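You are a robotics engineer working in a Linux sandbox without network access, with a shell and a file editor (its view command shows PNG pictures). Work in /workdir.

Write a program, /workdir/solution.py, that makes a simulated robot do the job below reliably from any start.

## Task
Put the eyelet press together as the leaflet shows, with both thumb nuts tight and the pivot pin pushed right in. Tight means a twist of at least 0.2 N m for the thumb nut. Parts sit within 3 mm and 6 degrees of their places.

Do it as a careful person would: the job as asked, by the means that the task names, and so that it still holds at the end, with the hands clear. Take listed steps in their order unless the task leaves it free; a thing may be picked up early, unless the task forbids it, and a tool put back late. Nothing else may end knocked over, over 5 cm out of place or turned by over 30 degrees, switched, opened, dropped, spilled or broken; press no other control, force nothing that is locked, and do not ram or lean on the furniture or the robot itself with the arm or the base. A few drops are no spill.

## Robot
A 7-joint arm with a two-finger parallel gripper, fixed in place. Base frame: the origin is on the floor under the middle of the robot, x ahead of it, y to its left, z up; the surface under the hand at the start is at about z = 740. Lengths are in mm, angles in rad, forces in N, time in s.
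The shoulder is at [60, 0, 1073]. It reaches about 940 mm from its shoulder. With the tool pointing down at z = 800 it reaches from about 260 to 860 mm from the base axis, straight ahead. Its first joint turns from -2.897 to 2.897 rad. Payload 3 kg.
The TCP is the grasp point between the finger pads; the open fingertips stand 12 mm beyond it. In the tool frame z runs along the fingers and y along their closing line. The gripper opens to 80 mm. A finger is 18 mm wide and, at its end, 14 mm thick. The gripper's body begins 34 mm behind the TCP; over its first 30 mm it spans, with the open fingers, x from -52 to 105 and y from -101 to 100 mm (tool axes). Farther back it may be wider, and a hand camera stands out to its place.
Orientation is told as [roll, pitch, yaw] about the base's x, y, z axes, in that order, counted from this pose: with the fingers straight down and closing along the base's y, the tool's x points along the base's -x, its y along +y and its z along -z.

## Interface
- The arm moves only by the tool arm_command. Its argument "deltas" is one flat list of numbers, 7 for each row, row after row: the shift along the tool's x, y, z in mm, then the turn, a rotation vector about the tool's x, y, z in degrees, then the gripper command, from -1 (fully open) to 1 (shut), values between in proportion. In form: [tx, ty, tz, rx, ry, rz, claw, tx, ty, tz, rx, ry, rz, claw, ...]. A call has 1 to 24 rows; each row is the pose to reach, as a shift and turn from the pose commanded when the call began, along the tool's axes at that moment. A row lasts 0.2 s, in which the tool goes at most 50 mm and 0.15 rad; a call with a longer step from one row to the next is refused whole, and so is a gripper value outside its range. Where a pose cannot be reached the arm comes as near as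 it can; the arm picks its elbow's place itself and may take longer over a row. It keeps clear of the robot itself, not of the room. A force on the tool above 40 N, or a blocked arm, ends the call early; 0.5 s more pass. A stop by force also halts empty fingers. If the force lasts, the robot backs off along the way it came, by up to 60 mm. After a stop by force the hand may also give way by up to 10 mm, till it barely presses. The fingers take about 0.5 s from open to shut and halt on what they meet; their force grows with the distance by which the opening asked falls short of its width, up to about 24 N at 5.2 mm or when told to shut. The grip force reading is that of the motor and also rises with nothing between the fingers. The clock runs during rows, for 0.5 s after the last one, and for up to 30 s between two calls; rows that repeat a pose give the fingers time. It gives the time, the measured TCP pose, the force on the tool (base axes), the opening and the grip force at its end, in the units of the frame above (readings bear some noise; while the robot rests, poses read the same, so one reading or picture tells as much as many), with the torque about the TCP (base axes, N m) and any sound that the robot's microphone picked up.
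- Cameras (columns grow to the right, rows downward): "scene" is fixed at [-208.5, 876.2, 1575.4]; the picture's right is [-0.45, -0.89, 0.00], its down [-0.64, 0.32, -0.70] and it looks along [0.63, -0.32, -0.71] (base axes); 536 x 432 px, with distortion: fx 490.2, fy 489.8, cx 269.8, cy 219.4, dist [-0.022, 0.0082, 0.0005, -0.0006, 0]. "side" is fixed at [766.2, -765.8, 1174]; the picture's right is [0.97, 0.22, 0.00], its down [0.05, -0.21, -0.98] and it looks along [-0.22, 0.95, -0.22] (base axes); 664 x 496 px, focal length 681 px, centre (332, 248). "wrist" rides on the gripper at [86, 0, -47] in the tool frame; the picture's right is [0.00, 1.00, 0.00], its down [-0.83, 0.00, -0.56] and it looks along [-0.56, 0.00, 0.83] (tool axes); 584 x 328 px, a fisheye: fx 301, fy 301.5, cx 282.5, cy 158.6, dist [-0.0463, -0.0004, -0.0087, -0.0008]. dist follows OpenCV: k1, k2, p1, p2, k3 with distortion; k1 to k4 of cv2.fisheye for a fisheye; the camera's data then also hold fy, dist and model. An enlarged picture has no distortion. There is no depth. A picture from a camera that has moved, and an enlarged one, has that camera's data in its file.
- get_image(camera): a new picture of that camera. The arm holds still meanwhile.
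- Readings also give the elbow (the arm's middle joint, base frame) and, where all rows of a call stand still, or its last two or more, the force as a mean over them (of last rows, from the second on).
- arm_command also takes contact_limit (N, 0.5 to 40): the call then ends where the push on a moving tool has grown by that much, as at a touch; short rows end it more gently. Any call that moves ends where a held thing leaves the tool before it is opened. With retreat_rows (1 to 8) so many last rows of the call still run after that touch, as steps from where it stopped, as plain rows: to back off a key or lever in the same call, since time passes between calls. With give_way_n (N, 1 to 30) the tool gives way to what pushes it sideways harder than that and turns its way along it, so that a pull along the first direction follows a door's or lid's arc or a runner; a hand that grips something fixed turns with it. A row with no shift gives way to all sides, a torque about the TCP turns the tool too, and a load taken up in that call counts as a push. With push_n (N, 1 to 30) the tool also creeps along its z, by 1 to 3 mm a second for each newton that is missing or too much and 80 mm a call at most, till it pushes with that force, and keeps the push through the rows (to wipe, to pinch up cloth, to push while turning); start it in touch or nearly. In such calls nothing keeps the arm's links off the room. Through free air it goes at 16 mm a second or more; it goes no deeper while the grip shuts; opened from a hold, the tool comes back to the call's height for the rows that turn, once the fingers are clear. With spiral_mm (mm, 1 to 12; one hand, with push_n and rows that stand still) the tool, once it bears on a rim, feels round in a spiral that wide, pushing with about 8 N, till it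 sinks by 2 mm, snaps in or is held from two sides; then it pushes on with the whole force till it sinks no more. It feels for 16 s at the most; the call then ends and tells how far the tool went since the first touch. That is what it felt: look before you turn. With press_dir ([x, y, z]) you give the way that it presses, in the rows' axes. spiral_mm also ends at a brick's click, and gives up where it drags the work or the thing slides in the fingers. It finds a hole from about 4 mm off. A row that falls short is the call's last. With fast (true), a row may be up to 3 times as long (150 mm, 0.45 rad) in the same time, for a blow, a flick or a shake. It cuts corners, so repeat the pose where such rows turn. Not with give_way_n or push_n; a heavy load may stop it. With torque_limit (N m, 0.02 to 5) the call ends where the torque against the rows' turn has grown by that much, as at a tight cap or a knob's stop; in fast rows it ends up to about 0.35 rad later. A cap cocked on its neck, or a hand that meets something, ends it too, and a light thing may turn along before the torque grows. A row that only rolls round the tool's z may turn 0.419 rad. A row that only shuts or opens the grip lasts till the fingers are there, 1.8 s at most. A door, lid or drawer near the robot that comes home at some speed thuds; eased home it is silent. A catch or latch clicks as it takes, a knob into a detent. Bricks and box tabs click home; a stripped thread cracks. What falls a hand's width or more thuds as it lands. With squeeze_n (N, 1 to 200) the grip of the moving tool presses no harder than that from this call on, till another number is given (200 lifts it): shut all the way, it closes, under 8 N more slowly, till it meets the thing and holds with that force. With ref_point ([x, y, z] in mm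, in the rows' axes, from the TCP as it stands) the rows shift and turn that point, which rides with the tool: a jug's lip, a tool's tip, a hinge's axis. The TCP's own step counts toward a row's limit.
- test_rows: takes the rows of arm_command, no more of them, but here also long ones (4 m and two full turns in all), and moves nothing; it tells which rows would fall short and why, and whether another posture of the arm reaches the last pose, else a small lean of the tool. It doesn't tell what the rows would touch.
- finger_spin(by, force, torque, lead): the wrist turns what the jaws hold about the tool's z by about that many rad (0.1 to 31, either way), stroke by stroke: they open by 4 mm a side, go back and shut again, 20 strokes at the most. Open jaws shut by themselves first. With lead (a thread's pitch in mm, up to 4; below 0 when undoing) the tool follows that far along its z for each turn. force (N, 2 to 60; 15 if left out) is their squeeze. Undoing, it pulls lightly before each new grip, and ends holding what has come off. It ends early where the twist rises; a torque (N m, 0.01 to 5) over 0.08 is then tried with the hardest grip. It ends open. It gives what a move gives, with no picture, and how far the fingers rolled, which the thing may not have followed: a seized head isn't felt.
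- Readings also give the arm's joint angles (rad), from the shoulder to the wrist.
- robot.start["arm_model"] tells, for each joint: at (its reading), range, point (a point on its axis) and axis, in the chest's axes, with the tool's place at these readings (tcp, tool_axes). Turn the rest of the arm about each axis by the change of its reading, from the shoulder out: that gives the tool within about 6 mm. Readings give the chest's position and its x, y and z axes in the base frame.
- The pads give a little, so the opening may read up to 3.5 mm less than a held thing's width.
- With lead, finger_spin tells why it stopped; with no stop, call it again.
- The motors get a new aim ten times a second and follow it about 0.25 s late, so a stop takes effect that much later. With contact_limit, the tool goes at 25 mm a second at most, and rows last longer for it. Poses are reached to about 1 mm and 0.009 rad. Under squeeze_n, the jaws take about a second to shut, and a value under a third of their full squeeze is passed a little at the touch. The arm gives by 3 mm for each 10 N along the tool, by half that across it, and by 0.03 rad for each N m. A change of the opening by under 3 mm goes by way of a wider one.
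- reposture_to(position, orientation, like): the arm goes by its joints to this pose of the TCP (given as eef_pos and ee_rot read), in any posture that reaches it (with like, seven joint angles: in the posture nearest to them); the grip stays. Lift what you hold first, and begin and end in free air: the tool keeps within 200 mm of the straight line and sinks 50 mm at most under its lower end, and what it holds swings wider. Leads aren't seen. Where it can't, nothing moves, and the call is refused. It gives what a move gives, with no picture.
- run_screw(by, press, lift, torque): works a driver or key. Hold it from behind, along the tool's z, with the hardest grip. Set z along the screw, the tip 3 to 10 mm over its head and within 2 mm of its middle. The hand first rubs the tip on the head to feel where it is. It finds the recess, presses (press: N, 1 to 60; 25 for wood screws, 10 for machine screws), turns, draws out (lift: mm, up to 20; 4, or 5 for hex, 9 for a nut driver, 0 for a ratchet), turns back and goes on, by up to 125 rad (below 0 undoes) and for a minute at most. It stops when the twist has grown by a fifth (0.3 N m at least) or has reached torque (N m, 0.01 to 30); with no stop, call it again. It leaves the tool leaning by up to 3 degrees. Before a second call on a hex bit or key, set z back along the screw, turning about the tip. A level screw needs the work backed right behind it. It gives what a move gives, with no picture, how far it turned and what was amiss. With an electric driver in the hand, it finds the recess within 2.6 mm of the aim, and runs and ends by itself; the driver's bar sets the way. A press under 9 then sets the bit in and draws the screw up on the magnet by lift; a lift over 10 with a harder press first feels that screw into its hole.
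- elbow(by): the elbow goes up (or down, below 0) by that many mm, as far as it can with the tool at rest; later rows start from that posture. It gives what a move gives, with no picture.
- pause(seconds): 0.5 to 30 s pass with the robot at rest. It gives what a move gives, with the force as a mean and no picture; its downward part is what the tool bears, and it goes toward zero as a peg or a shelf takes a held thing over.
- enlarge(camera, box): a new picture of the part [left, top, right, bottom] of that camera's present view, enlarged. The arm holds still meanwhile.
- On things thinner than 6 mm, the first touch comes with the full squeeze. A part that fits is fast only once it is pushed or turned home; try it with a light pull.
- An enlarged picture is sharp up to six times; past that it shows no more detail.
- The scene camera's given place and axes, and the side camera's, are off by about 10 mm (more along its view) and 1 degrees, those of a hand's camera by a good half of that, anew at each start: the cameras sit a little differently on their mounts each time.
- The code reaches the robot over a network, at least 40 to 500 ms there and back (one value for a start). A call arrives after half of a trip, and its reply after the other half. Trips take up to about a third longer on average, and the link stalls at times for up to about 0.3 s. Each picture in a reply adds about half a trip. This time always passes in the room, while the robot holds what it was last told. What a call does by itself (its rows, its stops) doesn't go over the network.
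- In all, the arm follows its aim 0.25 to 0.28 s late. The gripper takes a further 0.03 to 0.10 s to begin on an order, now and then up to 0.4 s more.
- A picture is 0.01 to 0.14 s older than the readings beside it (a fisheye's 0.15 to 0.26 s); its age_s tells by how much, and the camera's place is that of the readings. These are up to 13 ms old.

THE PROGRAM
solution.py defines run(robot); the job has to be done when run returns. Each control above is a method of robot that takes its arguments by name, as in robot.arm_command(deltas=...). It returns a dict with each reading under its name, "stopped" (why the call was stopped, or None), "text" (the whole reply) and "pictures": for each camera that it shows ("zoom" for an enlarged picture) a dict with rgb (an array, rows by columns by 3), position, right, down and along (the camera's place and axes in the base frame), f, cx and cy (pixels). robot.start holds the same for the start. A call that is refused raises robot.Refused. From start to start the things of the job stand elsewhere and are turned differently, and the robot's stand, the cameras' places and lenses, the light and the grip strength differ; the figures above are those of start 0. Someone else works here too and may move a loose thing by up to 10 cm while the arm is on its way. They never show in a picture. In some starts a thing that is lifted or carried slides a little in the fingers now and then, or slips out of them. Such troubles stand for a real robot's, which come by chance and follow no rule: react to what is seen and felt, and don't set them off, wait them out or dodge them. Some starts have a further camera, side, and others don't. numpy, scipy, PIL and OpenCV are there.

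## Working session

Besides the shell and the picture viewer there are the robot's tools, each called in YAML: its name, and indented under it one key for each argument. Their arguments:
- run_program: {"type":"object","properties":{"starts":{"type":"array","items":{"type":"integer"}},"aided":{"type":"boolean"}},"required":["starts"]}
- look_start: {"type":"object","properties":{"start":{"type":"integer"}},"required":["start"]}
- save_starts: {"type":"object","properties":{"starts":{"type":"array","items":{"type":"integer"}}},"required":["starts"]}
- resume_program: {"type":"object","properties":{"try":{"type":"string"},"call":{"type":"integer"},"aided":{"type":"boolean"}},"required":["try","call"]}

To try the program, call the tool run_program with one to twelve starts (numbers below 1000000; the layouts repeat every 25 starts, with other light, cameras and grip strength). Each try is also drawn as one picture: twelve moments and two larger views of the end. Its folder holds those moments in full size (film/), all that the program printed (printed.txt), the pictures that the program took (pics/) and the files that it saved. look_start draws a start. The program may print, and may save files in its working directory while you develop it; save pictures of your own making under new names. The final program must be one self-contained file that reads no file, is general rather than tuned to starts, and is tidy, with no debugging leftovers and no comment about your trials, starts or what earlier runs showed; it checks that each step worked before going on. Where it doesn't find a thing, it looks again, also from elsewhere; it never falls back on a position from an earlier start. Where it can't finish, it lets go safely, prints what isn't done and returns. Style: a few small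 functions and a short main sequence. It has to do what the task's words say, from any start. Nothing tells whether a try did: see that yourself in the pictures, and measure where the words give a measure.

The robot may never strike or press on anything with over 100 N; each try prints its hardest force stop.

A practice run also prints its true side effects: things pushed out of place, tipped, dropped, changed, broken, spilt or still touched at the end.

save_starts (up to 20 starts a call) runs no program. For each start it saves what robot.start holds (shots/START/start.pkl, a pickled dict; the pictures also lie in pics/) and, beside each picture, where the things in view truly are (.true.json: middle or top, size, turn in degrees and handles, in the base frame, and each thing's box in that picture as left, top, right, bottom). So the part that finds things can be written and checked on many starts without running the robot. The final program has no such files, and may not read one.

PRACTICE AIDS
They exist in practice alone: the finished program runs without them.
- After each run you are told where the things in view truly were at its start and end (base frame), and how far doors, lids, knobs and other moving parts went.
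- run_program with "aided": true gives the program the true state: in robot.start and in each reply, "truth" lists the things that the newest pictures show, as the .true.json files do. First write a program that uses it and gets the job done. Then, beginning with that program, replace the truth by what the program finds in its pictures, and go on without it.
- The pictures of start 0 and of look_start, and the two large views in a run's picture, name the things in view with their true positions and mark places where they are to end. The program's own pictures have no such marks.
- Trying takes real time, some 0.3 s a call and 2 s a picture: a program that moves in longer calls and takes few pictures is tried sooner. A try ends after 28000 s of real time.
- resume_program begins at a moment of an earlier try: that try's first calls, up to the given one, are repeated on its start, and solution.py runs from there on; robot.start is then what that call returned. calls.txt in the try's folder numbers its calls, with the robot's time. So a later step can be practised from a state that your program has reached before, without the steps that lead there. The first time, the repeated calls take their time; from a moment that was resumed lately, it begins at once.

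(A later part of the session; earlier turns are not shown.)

```bash
cd /workdir && cat src/d_*.py src/e_*.py
```

```text
# ---------------------------------------------------------------- pictures, and fitting shapes to their edges

class View:
    """An enlarged picture of the hand camera and the tool pose that it was taken from."""

    def __init__(self, picture, tool, mount, opening, wide):
        self.rgb, self.tool, self.mount, self.opening = picture["rgb"], tool, mount, opening
        self.f, self.centre = picture["f"], np.array([picture["cx"], picture["cy"]]) - 0.5
        self.size = np.array(self.rgb.shape[1::-1])
        rgb = self.rgb.astype(np.float32) + 20
        around = cv2.blur(cv2.blur(rgb.mean(2), (29, 29)), (29, 29))[..., None] + 12
        r, g, b = cv2.GaussianBlur((rgb / around) ** 1.5 / 1.5, (0, 0), 0.8).transpose(2, 0, 1)
        self.tone = np.dstack([(r + g + b) / 3, 2.5 * (r - g), 2.0 * (g - b)])
        self.wide, self.hand, self.screens = wide, {}, []

    @property
    def camera(self):
        return self.tool @ self.mount

    @cached_property
    def paints(self):
        """For each paint, how much each pixel looks like it (0 to 1), judged against the table's wood."""
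        r, g, b = np.log(cv2.GaussianBlur(self.rgb.astype(np.float32), (0, 0), 1.2) + 6).transpose(2, 0, 1)
        light, red, yellow = (v - np.median(v[::4, ::4]) for v in ((r + g + b) / 3, r - g, g - b))
        green = ramp(red - yellow, -0.12, -0.28) * ramp(red, -0.08, -0.18)
        pale = ramp(red + yellow, -0.04, -0.18) * (1 - green)
        grain = cv2.GaussianBlur(np.abs(light - cv2.GaussianBlur(light, (0, 0), 3)), (0, 0), 2)
        return {"green": green, "red": ramp(red, 0.25, 0.55), "brass": ramp(yellow - red, 0.1, 0.3) * ramp(yellow, 0, 0.2),
                "black": ramp(light, 0, -0.6) * ramp(red + yellow, 0.1, -0.15) * (1 - green),
                "cream": pale * ramp(light, -0.6, -0.2), "steel": pale * ramp(grain, 0.01, 0.09),
                "paper": ramp(red + yellow, -0.1, -0.3) * ramp(cv2.blur(grain * (red + yellow < -0.2), (41, 41)), 0.01, 0.05)}

    def project(self, points):
        x, y, z = self.camera[:3, :3].T @ np.reshape(points, (-1, 3)).T + inv(self.camera)[:3, 3:]
        scale = self.f / np.maximum(z, 1)
        return np.c_[x * scale + self.centre[0], y * scale + self.centre[1]].reshape(*np.shape(points)[:-1], 2)

    def on_level(self, pixels, z):
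        """Where the rays through these pixels meet the height z."""
        flat = (np.asarray(pixels, float) - self.centre) / self.f
        ray = np.concatenate([flat, np.ones_like(flat[..., :1])], -1) @ self.camera[:3, :3].T
        return self.camera[:3, 3] + ray * (z - self.camera[2, 3]) / np.minimum(ray[..., 2:], -1e-3)

    def frames(self, px):
        u, v = px[..., 0], px[..., 1]
        return (u > 3) & (v > 3) & (u < self.size[0] - 4) & (v < self.size[1] - 4)

    def shows(self, points):
        return self.frames(self.project(points)) & ~hidden(points, self.camera[:3, 3], self.screens)

    def edges(self, shape, T):
        """The shape's edge points in sight: indices, places in the shape, pixels and directions across."""
        i, local = shape.edges_seen(apply(inv(T), self.camera[:3, 3]))
        seen = self.shows(apply(T, local))
        i, local = i[seen], local[seen]
        px = self.project(apply(T, local))
        along = unit(self.project(apply(T, local + 0.1 * shape.along[i])) - px)
        return i, local, px, along[:, ::-1] * (1, -1)


def hidden(points, eye, things):
    return np.any([np.zeros(len(points))] + [shape.hides(apply(inv(T), points), apply(inv(T), eye))
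                                             for shape, T in things], 0)


def ramp(value, none, full):
    return np.clip((value - none) / (full - none), 0, 1)


def sample(image, px):
    px = px.astype(np.float32)
    return cv2.remap(image, px[..., 0], px[..., 1], cv2.INTER_LINEAR, borderMode=cv2.BORDER_REPLICATE)


def nearest_edges(view, px, across, reach):
    """How far across from each pixel a like-running edge lies, and how clear that edge is (0 to 1)."""
    steps = np.arange(-int(reach) - 3, int(reach) + 4.0)
    line, along = px[:, None] + steps[:, None] * across[:, None], (across[:, ::-1] * (1, -1))[:, None]
    left, mid, right = (sample(view.tone, line + k * along) for k in (-2, 0, 2))
    mean = (left + mid + right) / 3
    slope = norm(mean[:, 2:] - mean[:, :-2], axis=2) / 2
    askew = norm(right - left, axis=2)[:, 2:-2] / 4
    a, b, c = slope[:, :-2], slope[:, 1:-1], slope[:, 2:]
    strength = np.maximum(b - 1.5 * askew - 0.004, 0) * ((b >= a) & (b > c))
    clear = strength / (strength + 0.025)
    k = np.argmax(clear * np.exp(-1.2 * (steps[2:-2] / reach) ** 2), 1)
    a, b, c, clear = (v[np.arange(len(k)), k] for v in (a, b, c, clear))
    return steps[2:-2][k] + np.clip((c - a) / np.maximum(2 * (2 * b - a - c), 1e-9), -0.5, 0.5), clear


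def edge_errors(shape, T, view, reach):
    """For each edge point in sight: its misfit (mm), clearness, weight, place, and the way that the misfit runs."""
    i, local, px, across = view.edges(shape, T)
    if len(i) == 0:
        return np.zeros(0), np.zeros(0), np.zeros(0), local, local
    p = apply(inv(view.camera) @ T, local)
    scale = p[:, 2] / view.f
    offset, clear = nearest_edges(view, px, across, np.clip(reach / np.median(scale), 2.5, 60))
    way = np.c_[across, -np.sum(across * p[:, :2], 1) / p[:, 2]] @ view.camera[:3, :3].T
    return offset * scale, clear, shape.weight[i], apply(T, local), way


def slopes(frame, places, ways):
    """How the misfits change with a small shift and turn in this frame."""
    ways = ways @ frame[:3, :3]
    return np.c_[ways, np.cross(apply(inv(frame), places), ways)]


def robust_step(A, errors, weights, reach, so_far, spread):
    """Least squares that passes over stray edges and stays within about the spread (mm, degrees) of the guess."""
    prior = (0.4 / np.multiply(spread, np.resize([1, 1, 1, *np.radians([1, 1, 1])], len(spread)))) ** 2
    step = np.zeros(len(spread))
    for _ in range(4):
        w = weights / (1 + ((errors - A @ step) * 2.5 / reach) ** 2) ** 2
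        step = np.linalg.solve(A.T @ (A * w[:, None]) + np.diag(prior), A.T @ (w * errors) - prior * so_far)
    return step


def narrowing(reach):
    return [r for r in (12, 9, 7, 5, 4, 3, 2.4, 1.8, 1.3, 1, 0.8, 0.7) if r <= reach]


def fit(shape, T, views, spread, reach, frame=None):
    """The pose near T that lays the shape's edges on those of the pictures, and how well it does (0 to 1)."""
    frame = shift(*apply(T, shape.middle)) if frame is None else frame
    local, so_far = inv(frame) @ T, np.zeros(6)
    for r in narrowing(reach):
        errors, clear, weight, places, ways = map(np.concatenate, zip(*(
            edge_errors(shape, frame @ local, view, r) for view in views)))
        step = robust_step(slopes(frame, places, ways), errors, clear * weight, r, so_far, spread)
        frame, so_far = frame @ nudge(step), so_far + step
    pixel = np.mean([norm(frame[:3, 3] - view.camera[:3, 3]) / view.f for view in views])
    met = np.sum(weight * clear * np.exp(-(errors / (0.25 + 0.7 * pixel)) ** 2))
    return frame @ local, met / (weight.sum() + 0.2 * shape.weight[shape.sharp & ~shape.seam].sum())


def calibrate(mount, base, views, finger_views, reach):
    """Corrects the camera's mount in place, from pictures of the base and of the fingers; gives the base's pose."""
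    so_far, fingers = np.zeros(12), [pad_marks(80)] * len(finger_views)
    for r in np.repeat(narrowing(reach), 2):
        rows = []
        for view, shape in zip(views + finger_views, [SHAPES["base"]] * len(views) + fingers):
            errors, clear, weight, places, ways = edge_errors(shape, base if view in views else view.tool, view, r)
            A = np.c_[slopes(base, places, ways) * (view in views), -slopes(view.camera, places, ways)]
            rows.append((A, errors, clear * weight))
        step = robust_step(*map(np.concatenate, zip(*rows)), r, so_far, [20, 20, 5, 0.05, 0.05, 5, 8, 8, 8, 1, 1, 1])
        base, mount[:], so_far = base @ nudge(step[:6]), mount @ nudge(step[6:]), so_far + step
    return base

# ---------------------------------------------------------------- finding things on the table

FLAT, TILTED = [6, 6, 0.05, 0.02, 0.02, 10], [6, 6, 1.5, 3, 3, 10]
LANDMARKS = {"base": ("green", (0, 0, 15)), "leaflet": ("paper", (150, 15, 26)),
             "narrow tray": ("cream", (-15, 20, 4)), "wide tray": ("cream", (0, 60, 4)),
             "head": ("green", (0, 0, 20)), "column": ("green", (0, 0, 45)), "lever": ("red", (17, 0, 100)),
             "gauge": ("black", (-20, 0, 12)), "nut 1": ("brass", (0, 0, 12)), "nut 2": ("brass", (0, 0, 12)),
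             "ram": ("black", (0, 0, 5)), "pin": ("black", (0, 0, 8)),
             "die": ("steel", (0, 0, 21)), "spring": ("steel", (0, 0, 16))}
ROUND = ("die", "spring", "nut 1", "nut 2", "ram", "pin")
# How a part can rest on the table, as turns about its x and y: first as it is laid out, then as it may fall.
RESTS = {"die": [(0, 0), (0, 90), (0, 153)], "gauge": [(0, 0), (93, 0), (-93, 0), (0, 191.5)],
         "column": [(0, 0), (90, 0), (0, 90)], "head": [(0, 0), (90, 0), (-90, 0)],
         "nut 1": [(0, 0), (0, 90), (0, 180)], "nut 2": [(0, 0), (0, 90), (0, 180)], "spring": [(0, 0), (0, 90)],
         "ram": [(0, 83), (0, 180)], "lever": [(0, 0), (86, 0), (-86, 0)], "pin": [(0, 90), (0, 180)]}


def rests(name):
    turns = [turn(X, x) @ turn(Y, y) for x, y in RESTS.get(name, [(0, 0)])]
    return [shift(z=-apply(R, SHAPES[name].corners)[:, 2].min() * (name in RESTS)) @ R for R in turns]


def edge_map(view, blur):
    """The direction of the picture's edges as a doubled angle, spread over so many pixels."""
    gy, gx = np.gradient(view.tone, axis=(0, 1))
    power = np.sum(gx * gx + gy * gy, 2)
    doubled = np.dstack([np.sum(gx * gx - gy * gy, 2), np.sum(2 * gx * gy, 2)])
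    return cv2.GaussianBlur(doubled / (cv2.blur(power, (5, 5)) + 8e-4)[..., None], (0, 0), blur)


def paint_share(shape, T, view, places=np.zeros((1, 3))):
    """How much of the shape shows in its own paints, with the pose shifted by each of the places."""
    return np.prod([sample(view.paints[paint], view.project(places[:, None] + apply(T, points))).mean(1)
                    ** (0.5 if paint == "steel" else 1) for paint, points in shape.inside], 0)


def guesses(name, rest, view, table):
    """(Score, pose) where the outline and the paints of the thing, at rest on the table, suit the picture."""
    shape, (paint, mark), found = SHAPES[name], LANDMARKS[name], []
    step = int(np.clip(shape.half.max() / 11, 2, 9))
    pixels = step * np.argwhere(cv2.blur(view.paints[paint], (step ** 2,) * 2)[::step, ::step] > 0.3)[:, ::-1]
    edges = edge_map(view, 0.6 * step)
    places = view.on_level(pixels, table + 2 + apply(rest, mark)[2])
    places = places[view.shows(places) & (norm(places[:, :2], axis=1) < 1030)].astype(np.float32)
    i, outline = shape.edges_seen(apply(inv(rest), 400 * Z))
    i, outline = i[::len(i) // 70 + 1], outline[::len(i) // 70 + 1]
    for yaw in range(0, 360, 360 if name in ROUND and abs(rest[2, 2]) > 0.99 else 6) if len(places) else ():
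        T = pose((turn(Z, yaw) @ rest)[:3, :3]) @ shift(*np.negative(mark))
        share = paint_share(shape, T, view, places)
        best = np.flatnonzero(share >= 0.5 * share.max())
        along = shape.along[i] @ T[:3, :3].T @ view.camera[:3, :2]
        doubled = 2 * np.arctan2(along[:, 1], along[:, 0])
        px = view.project(places[best, None] + apply(T, outline))
        met = -np.sum(sample(edges, px) * np.c_[np.cos(doubled), np.sin(doubled)], 2) * view.frames(px)
        match = share[best] * met.sum(1) / (view.frames(px).sum(1) + len(i))
        found += [(match[k], shift(*places[best[k]]) @ T) for k in np.argsort(-match)[:1000 // step ** 2]]
    return distinct(shape, found, 3 * step, 12)


def distinct(shape, found, apart, count):
    """The best of these (score, pose) that lie apart from each other."""
    found = sorted(found, key=lambda f: -f[0])
    ends = np.array([apply(T, shape.middle + np.diag(shape.half)) for _, T in found])
    kept, free = [], np.ones(len(found), bool)
    while free.any() and len(kept) < count:
        kept.append(np.argmax(free))
        free &= norm(ends - ends[kept[-1]], axis=2).max(1) > apart
    return [found[k] for k in kept]


def overlap(shape, T, things):
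    """The share of the shape that would lie inside other things."""
    points = apply(T, np.concatenate([points for _, points in shape.inside]))
    return max([np.mean(other.distance(apply(inv(U), points)) < -1) for other, U in things], default=0)


def gap_under(shape, T, things, table):
    """How far the thing is above the table or the broad thing that bears it."""
    low = apply(T, shape.corners)
    low = (low[low[:, 2] < low[:, 2].min() + 2] * 0.7 + 0.3 * apply(T, shape.middle))[:, :2], low[:, 2].min()
    tops = np.array([solid.top(low[0], U) for other, U in things for solid in other.solids] + [0 * low[0][:, 0] + table])
    return low[1] - np.median(np.where(tops < low[1] + 12, tops, table).max(0))


def refine(name, T, views, reach, things, table):
    """(Score, pose) of a thing that rests on the table or on other things, fitted from near T."""
    shape, tilts = SHAPES[name], name == "gauge" or T[2, 2] < 0.99
    views = [view for view in views if view.frames(view.project(apply(T, shape.points))).any()] or views
    if not tilts:
        ray = apply(T, LANDMARKS[name][1]) - np.mean([view.camera[:3, 3] for view in views], 0)
        T = shift(*-ray / ray[2] * gap_under(shape, T, things, table)) @ T
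    T, score = fit(shape, T, views, TILTED if tilts else FLAT, reach)
    sense = ramp(overlap(shape, T, things), 0.35, 0.05) * ramp(abs(gap_under(shape, T, things, table)), 25, 5)
    return score * sense * max((paint_share(shape, T, v)[0] for v in views if v.wide), default=1) ** 0.5, T


def polish(name, T, views, things, table):
    """The best (score, pose) from T and from poses turned a little against it."""
    about, reach = shift(*apply(T, LANDMARKS[name][1])), np.clip(SHAPES[name].half.max() / 7, 3, 7)
    turns = {"lever": [turn(Z, a) for a in (-30, -15, 15, 30)], "gauge": [turn(T[:3, 1], a) for a in (-14, -7, 7, 14)],
             "ram": [turn(T[:3, 1], a) for a in (-12, 12)], "pin": [turn(T[:3, 1], -10)]}.get(name, [])
    turns += [shift(*x * T[:3, 0]) for x in (-102, 102)] * (name == "leaflet")
    turns += [shift(2 * x, 2 * y) for x, y, _ in circle(1, 0, n=5)] * (name in ROUND)
    return max((refine(name, about @ D @ inv(about) @ T, views, reach, things, table) for D in [np.eye(4)] + turns),
               key=lambda found: found[0])


def search(name, rest, views, things, table):
    """Likely (score, pose) of the thing where it rests this way up, best first."""
    shape, size = SHAPES[name], SHAPES[name].half.max()
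    rough = [(match, T) for view in views for match, T in guesses(name, rest, view, table)
             if overlap(shape, T, things) < 0.5]
    found = distinct(shape, [refine(name, T, views, np.clip(size / 7, 3, 12), things, table)
                             for _, T in distinct(shape, rough, 5 + size / 8, 16)], 10, 4)
    return distinct(shape, [polish(name, T, views, things, table) for _, T in found], 10, 4)
```

```bash
cd /workdir && cat src/f_*.py src/g_*.py
```

```text
# ---------------------------------------------------------------- the arm

class Trouble(Exception):
    """A step did not work."""


class Arm:
    """Moves the tool and keeps track of the pose that was commanded."""

    def __init__(self, robot):
        self.robot, self.reading, self.claw, self.bias = robot, robot.start, -1.0, np.eye(4)
        self.aim, self.load = self.tool, 0.0
        model = robot.start["arm_model"]
        self.zero, self.limits = np.array(model["at"]), np.array(model["range"]).T
        self.axes, self.pivots = unit(np.array(model["axis"])), np.array(model["point"])
        self.chest = pose(np.transpose(robot.start["chest axes"]), robot.start["chest position"])
        self.flange = pose(Rotation.from_matrix(np.transpose(model["tool_axes"])).as_matrix(), model["tcp"])
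        self.shoulder = apply(self.chest, self.pivots[0])

    @property
    def tool(self):
        axes = Rotation.from_euler("xyz", self.reading["ee_rot"]).as_matrix()
        return pose(axes, self.reading["eef_pos"]) @ DOWN @ self.bias

    @property
    def joints(self):
        return np.array(self.reading["joint angles"])

    @property
    def opening(self):
        return self.reading["grip_width"]

    @property
    def force(self):
        return np.array(self.reading["wrist_force"])

    @property
    def twist(self):
        """The torque that the tool puts out about its own z."""
        return -np.dot(self.reading["wrist_torque"], self.tool[:3, 2])

    def forward(self, q):
        """For rows of joint angles: the tool's poses, and each joint's axes and places."""
        R, p = np.tile(self.chest[:3, :3], (len(q), 1, 1)), np.tile(self.chest[:3, 3], (len(q), 1))
        axes, pivots = [], []
        for axis, pivot, a in zip(self.axes, self.pivots, (q - self.zero).T[:, :, None, None]):
            axes.append(R @ axis)
            pivots.append(R @ pivot + p)
            K = np.cross(np.eye(3), axis)
            R = R @ (np.eye(3) + np.sin(a) * K + (1 - np.cos(a)) * (K @ K))
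            p = pivots[-1] - R @ pivot
        T = np.tile(np.eye(4), (len(q), 1, 1))
        T[:, :3, :3], T[:, :3, 3] = R, p
        return T @ self.flange, np.array(axes), np.array(pivots)

    def forearm(self, q):
        """Points along the core of the wrist and the forearm, for rows of joint angles."""
        _, axes, pivots = self.forward(q)
        return np.stack([pivots[5] + share * (pivots[3] - pivots[5]) + side * (1 - share) * axes[5]
                         for share in (0, 0.2, 0.4, 0.6) for side in (-70, 0, 70)], 1)

    def postures(self, tools, like=None):
        """Elbow-up joint angles for each tool pose, well inside the joints' ranges; NaN where there are none."""
        tools = np.array(tools)
        if like is None:
            out = np.arctan2(*(tools[:, :2, 3] - 200 * tools[:, :2, 2] - self.shoulder[:2]).T[::-1])
            yaw = np.arctan2(-tools[:, 1, 0] - tools[:, 0, 1], tools[:, 1, 1] - tools[:, 0, 0])
            middle = self.limits[:, 6].mean()
            like = np.tile([0, 0.4, 0, 1.7, 0, 0.9, 0], (len(tools), 1))
            like[:, 0], like[:, 6] = out, (out - yaw - middle + np.pi) % (2 * np.pi) - np.pi + middle
        q = np.broadcast_to(like, (len(tools), 7)).copy()
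        low, high = self.limits + [[0.1], [-0.1]]
        low[3] = 0.62
        for k in range(40):
            T, axes, pivots = self.forward(q)
            J = np.concatenate([np.cross(axes, T[:, :3, 3] - pivots) / 300, axes], 2).transpose(1, 2, 0)
            twist = Rotation.from_matrix(tools[:, :3, :3] @ T[:, :3, :3].transpose(0, 2, 1)).as_rotvec()
            error = np.c_[(tools[:, :3, 3] - T[:, :3, 3]) / 300, twist]
            ease = np.zeros_like(q)
            ease[:, 2] = -0.4 * q[:, 2] * (k < 28)
            rest = error[..., None] - J @ ease[..., None]
            Jt = J.transpose(0, 2, 1)
            step = ease + (Jt @ np.linalg.solve(J @ Jt + 1e-3 * np.eye(6), rest))[..., 0]
            q = np.clip(q + step / np.maximum(1, norm(step, axis=1, keepdims=True) / 0.5), low, high)
        q[norm(error, axis=1) > 1e-3] = np.nan
        return q

    def swing(self, T, q):
        """Goes by the joints."""
        orientation = Rotation.from_matrix((T @ DOWN)[:3, :3]).as_euler("xyz")
        return self.arrived(T, self.robot.reposture_to(position=T[:3, 3].tolist(), orientation=orientation.tolist(),
                                                       like=q.tolist()))

    def arrived(self, T, reading):
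        self.reading = reading
        short = reading["stopped"] or "out of reach" in reading["text"]
        self.aim = self.tool if short else T
        if self.claw == 1 and self.opening < self.load - 5:
            raise Trouble("it is not in the fingers")
        return not short

    def rows(self, poses, **options):
        """Runs through the poses; tells whether it got to the last."""
        for part in (poses[k:k + 24] for k in range(0, len(poses), 24)):
            steps = [inv(self.aim) @ T for T in part]
            deltas = [float(v) for D in steps for v in (*D[:3, 3], *np.degrees(rotvec(D)), self.claw)]
            if not self.arrived(part[-1], self.robot.arm_command(deltas=deltas, **options)):
                return False
        return True

    def line(self, T, step=25.0, roll=6.0, wait=0, rest=0, **options):
        """Goes straight to T by so many mm and degrees a row, with still rows before and after."""
        D = inv(self.aim) @ T
        n = int(max(norm(D[:3, 3]) / step, np.degrees(norm(rotvec(D))) / roll)) + 1
        way = [between(self.aim, T, (k + 1) / n) for k in range(n)]
        return self.rows([self.aim] * wait + way + [T] * rest, **options)

    def creep(self, T):
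        """Goes slowly to T, where nothing should be in the way."""
        if not self.line(T, 4, rest=1, contact_limit=5) and norm(self.tool[:3, 3] - T[:3, 3]) > 3:
            raise Trouble("something is in the way")

    def settle(self, T, tip=(0, 0, 0)):
        """Corrects the aim till a point that rides with the tool is where it would be at T."""
        for gain in (0.8, 0.6, 0.5, 0.4):
            miss, twist = apply(T, tip) - apply(self.tool, tip), rotvec(inv(self.tool) @ T)
            if norm(miss) < 0.55 and norm(twist) < 0.012:
                break
            about = shift(*tip) @ nudge([0, 0, 0, *twist * (norm(twist) > 0.008)]) @ inv(shift(*tip))
            self.rows([shift(*gain * miss) @ self.aim @ about] * 2)

    def press(self, way, force, rows):
        """Pushes this way with so many newtons, and gives way to the sides meanwhile."""
        self.rows([self.aim] * rows, push_n=force, give_way_n=1.5, press_dir=(way @ self.aim[:3, :3]).tolist())
        self.aim = self.tool

    def open(self, opening):
        self.claw = 1 - min(opening, 80) / 40
        self.rows([self.aim] * 2)

    def shut(self, width):
        """Shuts the fingers on a thing of this width; from now on each move checks that it is still there."""
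        self.claw, self.load = 1, width
        self.rows([self.aim] * 3, squeeze_n=200)

# ---------------------------------------------------------------- choosing grasps

# Where the middle of the pads may go on each part (they close along y), the width there, and the extra cost.
PINCHES = {
    "die": [(shift(z=z), 20, 0) for z in (19, 24)],
    "gauge": [(shift(x, 0, 4), 34, abs(x) / 40) for x in range(-56, 57, 14)]
             + [(shift(-67.6, 0, 20), 28, 1.5), (shift(-67.65, 0, 24) @ turn(Z, 90), 6.9, 5)],
    "column": [(shift(x, 0, 47), 34, abs(x) / 10) for x in range(-36, 37, 12)]
              + [(shift(x, y, 27.5) @ turn(X, 90), 55, 4) for x in (-34, 34) for y in (-8, 8)],
    "head": [(shift(x, 0, 17), 34, abs(x + 7) / 8) for x in range(-7, 29, 7)]
            + [(shift(x, 0, z), 26, abs(x + 7) / 8) for x in (-24, -31) for z in (42, 56)]
            + [(shift(-36.5, 0, 48) @ turn(Z, 90), 40, 5)],
    "nut 1": [(shift(z=12), 26, 0)],
    "nut 2": [(shift(z=12), 26, 0)],
    "spring": [(shift(z=z), 23.3, 0) for z in (12, 15)],
    "ram": [(shift(z=z), 26, 0) for z in (7, 10, 13)] + [(shift(z=z), 12, 1) for z in (-16, -32)],
    "lever": [(HANDLE @ shift(z=85) @ turn(Z, a), 20.6, abs(a) / 90) for a in range(-60, 91, 30)],
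    "pin": [(shift(z=z), 16, 0) for z in (8, 11, 14)],
}
GAP = 6.0
# Sideways and upward margins (mm), with what it costs to come nearer than that.
FINGER_MARGINS = ((1, 1, np.inf), (3, 1, 3), (5, 1, 1), (8, 2.5, 0.6))
BODY_MARGINS = ((2, 2, np.inf), (5, 5, 3), (10, 10, 1), (20, 20, 0.3))
ARM_MARGINS = ((50, 60, np.inf), (75, 85, 1))
PART_MARGINS = ((8, -1, np.inf), (25, -1, 1))


def spins(name, step=15):
    """The turns that leave a part looking the same."""
    return np.array([turn(Z, a) for a in range(0, 360, step if name in ROUND else 180 if name == "column" else 360)])


def levelled(name, T):
    """A round part that lies, turned about its own axis till its y is level."""
    if name not in ROUND or abs(T[2, 2]) > 0.99:
        return T
    y = unit(np.cross(Z, T[:3, 2]))
    return pose(np.c_[np.cross(y, T[:3, 2]), y, T[:3, 2]], T[:3, 3])


def distance(things, points):
    """How far the points are from the nearest of the things, at the least."""
    flat = points.reshape(-1, 3)
    gaps = np.full(len(flat), 200.0)
    for shape, T in things:
        near = norm(flat - apply(T, shape.middle), axis=1) < norm(shape.half) + gaps
        gaps[near] = np.minimum(gaps[near], shape.distance(apply(inv(T), flat[near])))
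    return gaps.reshape(points.shape[:-1])


def skin(shape, spacing):
    """Points on the edges and just under the faces of a shape."""
    low, high = shape.middle - shape.half, shape.middle + shape.half
    grid = np.stack(np.meshgrid(*(np.arange(b - 0.5, a, -spacing) for a, b in zip(low, high))), -1).reshape(-1, 3)
    depth = shape.distance(grid)
    return np.r_[shape.corners, shape.points, grid[(depth < 0) & (depth > -spacing)]]


@cache
def hand_points(width):
    """Points on the fingers, as they go from this width to open, and on the rest of the hand."""
    body = skin(hand_shape(width), 8)
    return np.concatenate([skin(hand_shape(w, False), 4) for w in (width, width + 2 * GAP)]), body[body[:, 2] < -33]


@cache
def grasps(name):
    """The tool poses in the part's frame at which it can be held, with their widths, depths and costs."""
    shape, found = SHAPES[name], []
    pad = np.array([(x, 0, z) for x in np.arange(-8.5, 9) for z in np.arange(-5.5, 12) if abs(x) + z < 18])
    for frame, width, cost in PINCHES[name]:
        hand = hand_shape(width + 2 * GAP)
        for lean, flip, back in product(range(0, 360, 10), (0,) if name in ROUND else (0, 180), range(3, 14, 2)):
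            G = frame @ turn(Y, lean) @ turn(Z, flip) @ DOWN @ shift(z=-back)
            patch = pad[shape.distance(apply(G, pad + (width / 2 - 0.6) * Y)) < 0]
            room = hand.distance(apply(inv(G), shape.points[::3])).min()
            if len(patch) > 20 and room > 2.5:
                found.append((G, width, 12 - patch[:, 2].min(), cost + 12 / norm(patch.std(0)) + 2 * (room < 4.5)))
    return tuple(map(np.array, zip(*found)))


class Relief:
    """The heights of the things around a place, one for each square millimetre."""

    def __init__(self, things, table, around, half=420):
        self.corner, self.heights = np.round(around[:2]) - half, np.full((2 * half, 2 * half), table, np.float32)
        for shape, T in things:
            for solid in shape.solids:
                corners = apply(T, solid.corners)[:, :2] - self.corner
                low, high = np.clip([corners.min(0), corners.max(0) + 2], 0, 2 * half).astype(int)
                part = np.s_[low[0]:high[0], low[1]:high[1]]
                top = solid.top(np.moveaxis(np.mgrid[part], 0, -1) + self.corner, T)
                self.heights[part] = np.maximum(self.heights[part], top)

    def crowding(self, points, margins):
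        """The cost of each row of points coming down this near to the things."""
        cells = np.clip(points[..., :2] - (self.corner - 0.5).astype(np.float32), 0, len(self.heights) - 1).astype(np.int32)
        cells, cost = cells[..., 0] * len(self.heights) + cells[..., 1], np.zeros(len(points))
        for aside, above, price in margins:
            disc = cv2.getStructuringElement(cv2.MORPH_ELLIPSE if aside < 15 else cv2.MORPH_RECT, (2 * aside + 1,) * 2)
            cost[(points[..., 2] - cv2.dilate(self.heights, disc).ravel()[cells]).min(1) < above] += price
        return cost


def stance_costs(arm, relief, tools, widths):
    """What it costs to bring the hand down to each of these poses: for crowding and for the arm's posture."""
    cost = np.zeros(len(tools))
    for width in set(widths):
        for points, margins in zip(hand_points(width), (FINGER_MARGINS, BODY_MARGINS)):
            left = np.flatnonzero((widths == width) & np.isfinite(cost))
            for i in (left[k:k + 1000] for k in range(0, len(left), 1000)):
                T = tools[i].astype(np.float32)
                cost[i] += relief.crowding(np.float32(points) @ T[:, :3, :3].transpose(0, 2, 1) + T[:, None, :3, 3], margins)
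    i = np.flatnonzero(np.isfinite(cost))
    if len(i):
        q = arm.postures(tools[i])
        cost[i[np.isnan(q[:, 0])]] = np.inf
        q = np.nan_to_num(q)
        spare = np.minimum(q - arm.limits[0], arm.limits[1] - q).min(1)
        cost[i] += relief.crowding(arm.forearm(q), ARM_MARGINS) + ramp(spare, 0.5, 0) + ramp(q[:, 3], 1.0, 0.6)
    return cost


def holding_costs(arm, relief, tools, widths, most_lean=62, most_roll=22):
    """The cost of each tool pose in a table that has a row for each width."""
    lean, roll = np.degrees(np.arccos(np.clip(-tools[..., 2, 2], -1, 1))), np.degrees(np.abs(tools[..., 2, 1]))
    i = np.nonzero((lean < most_lean) & (roll < most_roll))
    cost = np.full(lean.shape, np.inf)
    cost[i] = (lean[i] / 35) ** 2 + stance_costs(arm, relief, tools[i], widths[i[0]])
    return cost
```

```bash
cd /workdir && cat src/h_*.py src/i_*.py
```

```text
# ---------------------------------------------------------------- moving over the bench, and looking at it

LOOK_HEIGHT, TALLEST, SEEN = 290, 140, 0.19
SWEEPS = ((660, 22, (-38, -19, 0, 19, 38)), (520, 22, (56, 28, 0, -28, -56)), (730, 15, (-28, -9, 9, 28)))


class Bench:
    """What the robot knows of the things on the table, and how it finds that out."""

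    def __init__(self, robot):
        self.robot, self.arm, self.mount, self.table = robot, Arm(robot), MOUNT.copy(), 740.0
        self.poses, self.built, self.upset, self.held, self.hold = {}, [], set(), None, None
        self.lens, scene = robot.start["pictures"]["wrist"], robot.start["pictures"]["scene"]
        self.ahead = heading(scene["position"] + scene["along"] * (self.table - scene["position"][2]) / scene["along"][2])
        self.on_table = [self.arm.tool[:3, 3]]

    def things(self, *but):
        return [(SHAPES[name], T) for name, T in self.poses.items() if name not in but]

    def relief(self, around, *but):
        return Relief(self.things(*but), self.table, around[:3, 3])

    def hand(self, tool):
        """The fingers and their load at this tool pose."""
        load = {self.held: (SHAPES[self.held], tool @ self.hold)} if self.held else {}
        return {"fingers": (hand_shape(round(self.arm.opening) - 4, False), tool), **load}

    def room(self, postures):
        """How far the arm and its load keep from the things in each posture, and how high they are over the table."""
        points = hand_shape(80).points[::12]
        if self.held:
            points = np.r_[points, apply(self.hold, SHAPES[self.held].points[::8])]
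        points = np.array([apply(T, points) for T in self.arm.forward(postures)[0]])
        gaps = [distance(self.things(), p) - thick for p, thick in ((points, 0), (self.arm.forearm(postures), 55))]
        return np.concatenate(gaps, 1).min(1), points[..., 2].min(1) - self.table

    def over(self, T, q, height):
        """The pose at this height over T, drawn in as far as the reach requires, and its posture."""
        rise = max(self.table + height - T[2, 3], 0)
        tools = [shift(*-share * rise * unit(T[:2, 3]), rise) @ T for share in (0, 0.1, 0.25, 0.5, -0.25)]
        return next(((U, p) for U, p in zip(tools, self.arm.postures(tools, q)) if np.isfinite(p[0])), (tools[0], q))

    def go(self, T):
        """Goes up, across by the joints as low as is safe, and slowly down to T."""
        arm, goal = self.arm, self.arm.postures([T])[0]
        if np.isnan(goal[0]):
            raise Trouble("it is out of reach")
        for height in range(190, 431, 30):
            (A, start), (B, end) = self.over(arm.aim, arm.joints, height), self.over(T, goal, height)
            gap, level = self.room(np.linspace(start, end, 30))
            if gap.min() > 20 and level.min() > TALLEST + 20:
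                break
        if A[2, 3] > arm.aim[2, 3] + 3:
            arm.line(A, 20)
        if not self.held and arm.claw > -1:
            arm.open(80)
        stages = np.linspace(arm.joints, end, int(np.abs(end - arm.joints)[:6].max() / 1.2) + 2)[1:]
        for U, q in zip([*arm.forward(stages)[0][:-1], B], stages):
            if not arm.swing(U, q):
                raise Trouble("the arm was stopped")
        if B[2, 3] > T[2, 3] + 1:
            arm.creep(T)

    def picture(self, points=None):
        """A view of the hand camera: enlarged on these points, or else as wide as it is high."""
        lens, size = self.lens, np.array(self.lens["rgb"].shape[1::-1])
        middle, half = np.array([lens["cx"], lens["cy"]]), size[1] / 2
        if points is not None:
            K = np.array([[lens["f"], 0, lens["cx"]], [0, lens["fy"], lens["cy"]], [0, 0, 1]])
            local = np.maximum(apply(inv(self.arm.tool @ self.mount), points), (-np.inf, -np.inf, 1))[None]
            px = cv2.fisheye.projectPoints(local, np.zeros(3), np.zeros(3), K, np.array(lens["dist"]))[0][0].clip(0, size)
            middle, half = (px.min(0) + px.max(0)) / 2, np.clip(np.ptp(px, axis=0).max() / 2 + 14, 28, half)
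        middle = np.clip(middle, half, size - half)
        shot = self.robot.enlarge(camera="wrist", box=np.r_[middle - half, middle + half].astype(int).tolist())
        shot = shot["pictures"]["zoom"]
        axes = Rotation.from_matrix(np.c_[shot["right"], shot["down"], shot["along"]]).as_matrix()
        tool = pose(axes, shot["position"]) @ inv(MOUNT)
        self.arm.bias = self.arm.bias @ inv(self.arm.tool) @ tool
        view = View(shot, tool, self.mount, self.arm.opening, wide=points is None)
        view.hand = self.hand(tool)
        return view

    def screened(self, views, name):
        """The views, each knowing what may stand in front of this thing."""
        for view in views:
            view.screens = self.things(name) + [thing for key, thing in view.hand.items() if key != name]
        return views

    def viewpoint(self, spot, yaw, pitch):
        R = turn(Z, heading(spot) + yaw) @ turn(Y, pitch) @ DOWN
        eye, sight = (R @ self.mount)[:3, 3], (R @ self.mount)[:3, 2]
        return shift(*spot - eye + sight * (self.table + LOOK_HEIGHT + eye[2] - spot[2]) / sight[2]) @ R

    def sight(self, name, points, tool):
        """The share of these points of a thing that would show from this tool pose."""
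        camera = tool @ self.mount
        x, y, z = np.abs(apply(inv(camera), points).T)
        covered = hidden(points, camera[:3, 3], self.things(name) + list(self.hand(tool).values()))
        return np.mean((x < z) & (y < 0.55 * z) & ~covered)

    def go_to_best(self, tools, merit):
        """Goes to the best of these poses that the arm can take with room to spare."""
        postures = self.arm.postures(tools)
        fit_for_it = np.isfinite(postures[:, 0]) & (self.room(np.nan_to_num(postures))[0] > 22)
        if not fit_for_it.any():
            raise Trouble("there is no place to look from")
        self.go(max(np.array(tools)[fit_for_it], key=merit))

    def look_at(self, name, T, unlike=None, wide=False):
        """Goes to where the thing shows best, from another side than in the view given, and takes a picture."""
        points = apply(T, SHAPES[name].points[::3])
        spot = points.mean(0)

        def merit(tool):
            eye = apply(tool, self.mount[:3, 3])
            apart = 0 if unlike is None else min(angle(eye - spot, unlike.camera[:3, 3] - spot), 45)
            slant = abs(angle(eye - spot, Z) - 29) + abs(angle(tool[:2, 0], -spot[:2]) - 55) / 4
            return apart / 100 + self.sight(name, points, tool) - slant / 300

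        self.go_to_best([self.viewpoint(spot, *way) for way in product(range(-120, 121, 20), (-25, -10, 5, 20))], merit)
        return self.picture(None if wide else points)

    def look_twice(self, name, T, wide=False):
        first = self.look_at(name, T, None, wide)
        return self.screened([first, self.look_at(name, T, first, wide)], name)

    def sweep(self, reach, pitch, azimuths):
        views = []
        for azimuth in azimuths:
            self.go(turn(Z, self.ahead + azimuth) @ shift(reach, 0, self.table + 360) @ turn(Y, pitch) @ DOWN)
            views.append(self.picture())
        return views

    def candidates(self, name, views):
        """Likely (score, pose) of a thing in wide views, best first; an upset part may lie any way up."""
        found = [f for rest in rests(name)[:None if name in self.upset else 1]
                 for f in search(name, rest, self.screened(views, name), self.things(name), self.table) if f[0] > 0.05]
        found = sorted(found, key=lambda f: -f[0])[:6]
        note("search", name, [(round(float(s), 2), *T[:3, 3].astype(int).tolist()) for s, T in found])  #dbg
        return found

    def identify(self, name, views):
        """Finds a thing in wide views; where that leaves doubt, it looks closely at each likely place."""
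        found = self.candidates(name, views)
        if not found:
            return
        rivals = sum(score > 0.65 * found[0][0] for score, _ in found[1:])
        if name == "leaflet":
            found = self.candidates(name, self.sweep(480, -15, [heading(found[0][1][:, 3]) - self.ahead])) or found
        elif name in RESTS and (found[0][0] < 0.2 or rivals or name in ("die", *self.upset)):
            closer, close, spot = [], None, np.zeros(3)
            for _, T in found:
                if norm(apply(T, SHAPES[name].middle) - spot) > 15:
                    if closer and max(score for score, _ in closer) > 0.36:
                        break
                    close, spot = self.look_at(name, T), apply(T, SHAPES[name].middle)
                closer.append(polish(name, T, self.screened([close], name), self.things(name), self.table))
                show("identify", name, [close], *closer[-1])  #dbg
            found = [f for f in closer if f[0] > SEEN]
        if found:
            self.poses[name] = max(found, key=lambda f: f[0])[1]

    def survey(self, wanted):
        """Finds all things anew, looking from further places while something is missing."""
        self.poses = {name: T for name, T in self.poses.items() if self.built and name in self.built + ["base"]}
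        views = []
        for sweep in SWEEPS:
            views += self.sweep(*sweep)
            for name in LANDMARKS:
                if name not in self.poses and name != self.held and (name == "base" or "base" in self.poses):
                    self.identify(name, views)
                    if name == "leaflet" and np.array_equal(self.mount, MOUNT):
                        self.calibrate()
            if len(self.poses) + bool(self.held) == len(SHAPES) or self.built and wanted in self.poses:
                break
            self.upset |= set(RESTS) - set(self.poses)
        self.on_table += [p for name, T in self.poses.items() for p in apply(T, SHAPES[name].corners[::3])]
        scene_shot(self, views)  #dbg

    def calibrate(self):
        """Measures how the hand camera sits on its mount, and with it the base and the table's height."""
        base, views = self.poses.pop("base"), []
        for yaw, pitch in ((-80, 5), (-30, 20), (0, -10), (80, 5)):
            self.go(self.viewpoint(apply(base, 45 * Z), yaw, pitch))
            self.arm.rows([self.arm.aim])
            views.append(self.picture(apply(base, SHAPES["base"].corners)))
        fingers = [self.picture(apply(self.arm.tool, [(9, 36 * side, 14), (-9, 56 * side, -10)])) for side in (-1, 1)]
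        for also, reach in (([], 12), ([], 7), (fingers, 4)):
            base = calibrate(self.mount, base, self.screened(views, "base"), also, reach)
        scores = [fit(SHAPES["base"], base, [view], FLAT, 1)[1] for view in views]
        note("mount", self.mount[:3, 3] - MOUNT[:3, 3], base[2, 3], np.array(scores))  #dbg
        if min(scores) < SEEN:
            self.mount[:] = MOUNT
            raise Trouble("the base could not be measured")
        self.poses["base"], self.table = base, base[2, 3]

    def locate(self, name):
        """Measures a loose part from two sides; if it is gone, looks for it nearby and then everywhere."""
        last = self.poses.get(name)
        for scope in ("there", "nearby", "everywhere"):
            if scope == "nearby" and last is not None:
                self.identify(name, self.look_twice(name, last, wide=True))
            if scope == "everywhere":
                self.survey(name)
            if name in self.poses:
                T = was = self.poses.pop(name)
                views = self.look_twice(name, T)
                score, T = polish(name, T, views, self.things(), self.table)
                show("locate", name, views, score, T, was)  #dbg
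                if score > SEEN:
                    self.poses[name] = levelled(name, T)
                    return views
        raise Trouble("it is not to be seen")

    def measure_hold(self):
        """Measures how the part sits between the fingers."""
        shape, was = SHAPES[self.held], self.hold
        view, = self.screened([self.picture(apply(self.arm.tool @ was, shape.corners))], self.held)
        found = []
        for slide, tilt in product((0, 4, -3), (0, -6, 6)):
            T = shift(z=-slide) @ view.tool @ turn(Y, tilt) @ was
            T, score = fit(shape, T, [view], [0.3, 0.1, 0.3, 0.3, 2, 0.5], 3, view.tool)
            found.append((score - 0.015 * norm(apply(T, shape.middle) - apply(view.tool @ was, shape.middle)) ** 0.7, T))
        score, T = max(found, key=lambda f: f[0])
        show("hold", self.held, [view], score, T, view.tool @ was, view.tool)  #dbg
        self.hold = inv(view.tool) @ T

    def measure_press(self, anchor, view, spread, reach):
        """Measures where the base or the head stands, and with it all that is built; tells whether it is there."""
        was = self.poses[anchor]
        T, score = fit(SHAPES[anchor], was, self.screened([view], anchor), spread, reach)
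        show("press", anchor, [view], score, T, was, was)  #dbg
        if score > SEEN:
            self.move_press(T @ inv(was))
        return score > SEEN

    def move_press(self, D):
        for name in ["base"] + self.built:
            self.poses[name] = D @ self.poses[name]

    def find_press(self):
        """Looks for the press where it is no longer in its place."""
        top = "head" if "head" in self.built else "base"
        views = self.sweep(*SWEEPS[0])
        for view in views:
            view.screens = list(view.hand.values())
        found = search(top, np.eye(4), views, [], self.poses[top][2, 3])
        if found:
            self.move_press(found[0][1] @ inv(self.poses[top]))

    def free_spots(self):
        """Two places within easy reach that are on the table and as far from all things as may be."""
        spots = np.array([apply(turn(Z, self.ahead + a), (r, 0, self.table + 2))
                          for r in range(440, 701, 15) for a in range(-50, 51, 2)])
        hull = cv2.convexHull(np.float32(self.on_table)[:, None, :2].copy())
        within = np.array([cv2.pointPolygonTest(hull, spot[:2].tolist(), True) for spot in spots])
        merit = np.min([distance(self.things(), spots), within + 70, 0 * within + 120], 0)
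        merit -= np.abs(norm(spots[:, :2], axis=1) - 560) / 20
        first = spots[merit.argmax()]
        second = spots[np.argmax(merit - 1e3 * (norm(spots - first, axis=1) < 120))]
        return [shift(*spot[:2], self.table) for spot in (first, second)]

# ---------------------------------------------------------------- planning the next move

Seat = namedtuple("Seat", "on pose length slack")
Move = namedtuple("Move", "part start grasp width slant goal to_seat")

# In the leaflet's order: what each part goes on, its pose there, how far it slides in along its own z,
# and how far short of that pose the hand may end.
SEATS = {
    "die": Seat("base", shift(BOSS, 0, 21.4), 12.4, 2),
    "gauge": Seat("base", shift(32.5, 0, 18), STUD_TOP - 18, 4),
    "column": Seat("base", shift(59, 0, 24), STUD_TOP - 24, 6),
    "head": Seat("base", shift(9, 0, 79), STUD_TOP - 79, 4),
    "nut 1": Seat("base", shift(STUDS[0], 0, 104.8), STUD_TOP - 104.8, 12),
    "nut 2": Seat("base", shift(STUDS[1], 0, 104.8), STUD_TOP - 104.8, 12),
    "spring": Seat("head", shift(-74.5, 0, 25.8), 4.2, 2),
    "ram": Seat("head", shift(-74.5, 0, 47.6), 65, 2.5),
    "lever": Seat("head", shift(PIVOT[0], 0, PIVOT[1] - 13.2), 24.7, 2),
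    "pin": Seat("head", shift(PIVOT[0], -13, PIVOT[1]) @ turn(X, 90), 30.1, 1.2),
}
REGRASP = 5.0
SLANTS = [(0, 0)] + [(side * roll, side * yaw) for roll, yaw in ((10, 0), (20, 0), (30, 0), (0, 20), (0, 35)) for side in (-1, 1)]


def seat(bench, name):
    return bench.poses[SEATS[name].on] @ SEATS[name].pose


def slanted(tools, roll, yaw):
    """The tool turned askew about the middle of its pads; the part lines up as the fingers shut."""
    tools = tools @ shift(z=3) @ turn(X, roll)
    tools[..., :3, :3] = turn(Z, yaw)[:3, :3] @ tools[..., :3, :3]
    return tools @ shift(z=-3)


def ways_to_take(bench, name, *without):
    """For each grasp, the cost of picking the part up and the part's pose; and the slant that the reach requires."""
    G, widths, depths, cost = grasps(name)
    T, ways = bench.poses[name], []
    places, relief = T @ spins(name, 15 if abs(T[2, 2]) > 0.9 else 5), bench.relief(T, name, *without)
    for roll, yaw in SLANTS:
        if not (roll and name in ROUND):
            skew = abs(roll + yaw)
            taking = holding_costs(bench.arm, relief, slanted(places @ G[:, None], roll, yaw), widths + skew / 2.5, 62, 32)
            taking[depths < widths / 2 * np.tan(np.radians(abs(roll))) + 2] = np.inf
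            ways.append((cost + taking.min(1) + skew / 5, places[taking.argmin(1)], (roll, yaw)))
        if ways[0][0].min() < 9:
            break
    return min(ways, key=lambda way: way[0].min())


def ways_to_seat(bench, name):
    """For each grasp, the cost of sliding the part into its seat, and its turn there."""
    G, widths, _, _ = grasps(name)
    relief, lean = bench.relief(seat(bench, name), name), 3 if "nut" in name else 92
    cost = sum(holding_costs(bench.arm, relief, seat(bench, name) @ shift(z=back) @ spins(name) @ G[:, None], widths, lean, 90)
               for back in (6 * (name == "column"), SEATS[name].length + 8)) / 2
    line_of_sight = unit(np.array([apply(g, bench.mount[:3, 3]) for g in G]) - SHAPES[name].middle)
    return cost.min(1) + 4 * ramp(line_of_sight[:, 2], 0.8, 0.95) * (name in ROUND), spins(name)[cost.argmin(1)]


def resting_places(bench, name, T):
    """Poses in which the part, now at T, can be put down at a free spot: the usual way up, if it can be."""
    usual = name in ROUND or np.argmin([angle(rest[2, :3], T[2, :3]) for rest in rests(name)]) == 0
    return np.array([spot @ turn(Z, heading(spot[:, 3]) + yaw) @ rest for spot in bench.free_spots()
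                     for rest in rests(name)[:1 if usual else None] for yaw in range(0, 360, 45)])


def ways_to_rest(bench, name, T, G, widths):
    """For each grasp and resting place: the cost of holding the part there, and its pose."""
    places = resting_places(bench, name, T)
    relief = Relief(bench.things(name), bench.table, places[:, :3, 3].mean(0), 700)
    crowding = relief.crowding(np.array([apply(U, SHAPES[name].points) for U in places]), PART_MARGINS)
    places = places[:, None] @ spins(name, 180)
    cost = holding_costs(bench.arm, relief, places @ G[:, None, None], widths)
    return cost.min(2) + crowding, places[np.arange(len(places)), cost.argmin(2)]


def plan(bench, name, jitter):
    """The next move: the part into its seat, or to where it can be held better, or a neighbour out of its way."""
    ways = {name: ways_to_take(bench, name)}
    gain = {other: ways_to_take(bench, name, other)[0].min() + 7 for other, T in bench.poses.items()
            if ways[name][0].min() > 12 and other in SEATS and other not in bench.built + [name]
            and norm(T[:3, 3] - bench.poses[name][:3, 3]) < 200}
    part = min({name: ways[name][0].min(), **gain}.items(), key=lambda item: item[1])[0]
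    G, widths, _, cost = grasps(part)
    taking, starts, slant = ways.get(part) or ways_to_take(bench, part)
    taking = taking + jitter * np.random.default_rng(jitter).random(len(G))
    giving, goals = ways_to_seat(bench, name) if part == name else (np.full(len(G), np.inf), None)
    to_seat = True
    if (taking + giving).min() > 8 + REGRASP:
        resting, places = ways_to_rest(bench, part, bench.poses[part], G, widths)
        rest_of_way = giving
        for _ in range(2):
            via = resting + REGRASP + ((cost + rest_of_way)[:, None] + resting).min(0) if part == name else resting
            rest_of_way = np.minimum(giving, via.min(1))
        if (taking + via.min(1)).min() < (taking + giving).min():
            giving, goals, to_seat = via.min(1), places[np.arange(len(G)), via.argmin(1)], False
    k = np.argmin(taking + giving)
    note("plan", part, "seat" if to_seat else "table", "cost", cost[k], taking[k] - cost[k], giving[k], "slant", slant, "at", G[k][:3, 3], "z", G[k][:3, 2], "x", G[k][:3, 0])  #dbg
    if taking[k] + giving[k] == np.inf:
        raise Trouble("there is no way to hold it")
    return Move(part, starts[k], G[k], widths[k], slant, goals[k], to_seat)
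```

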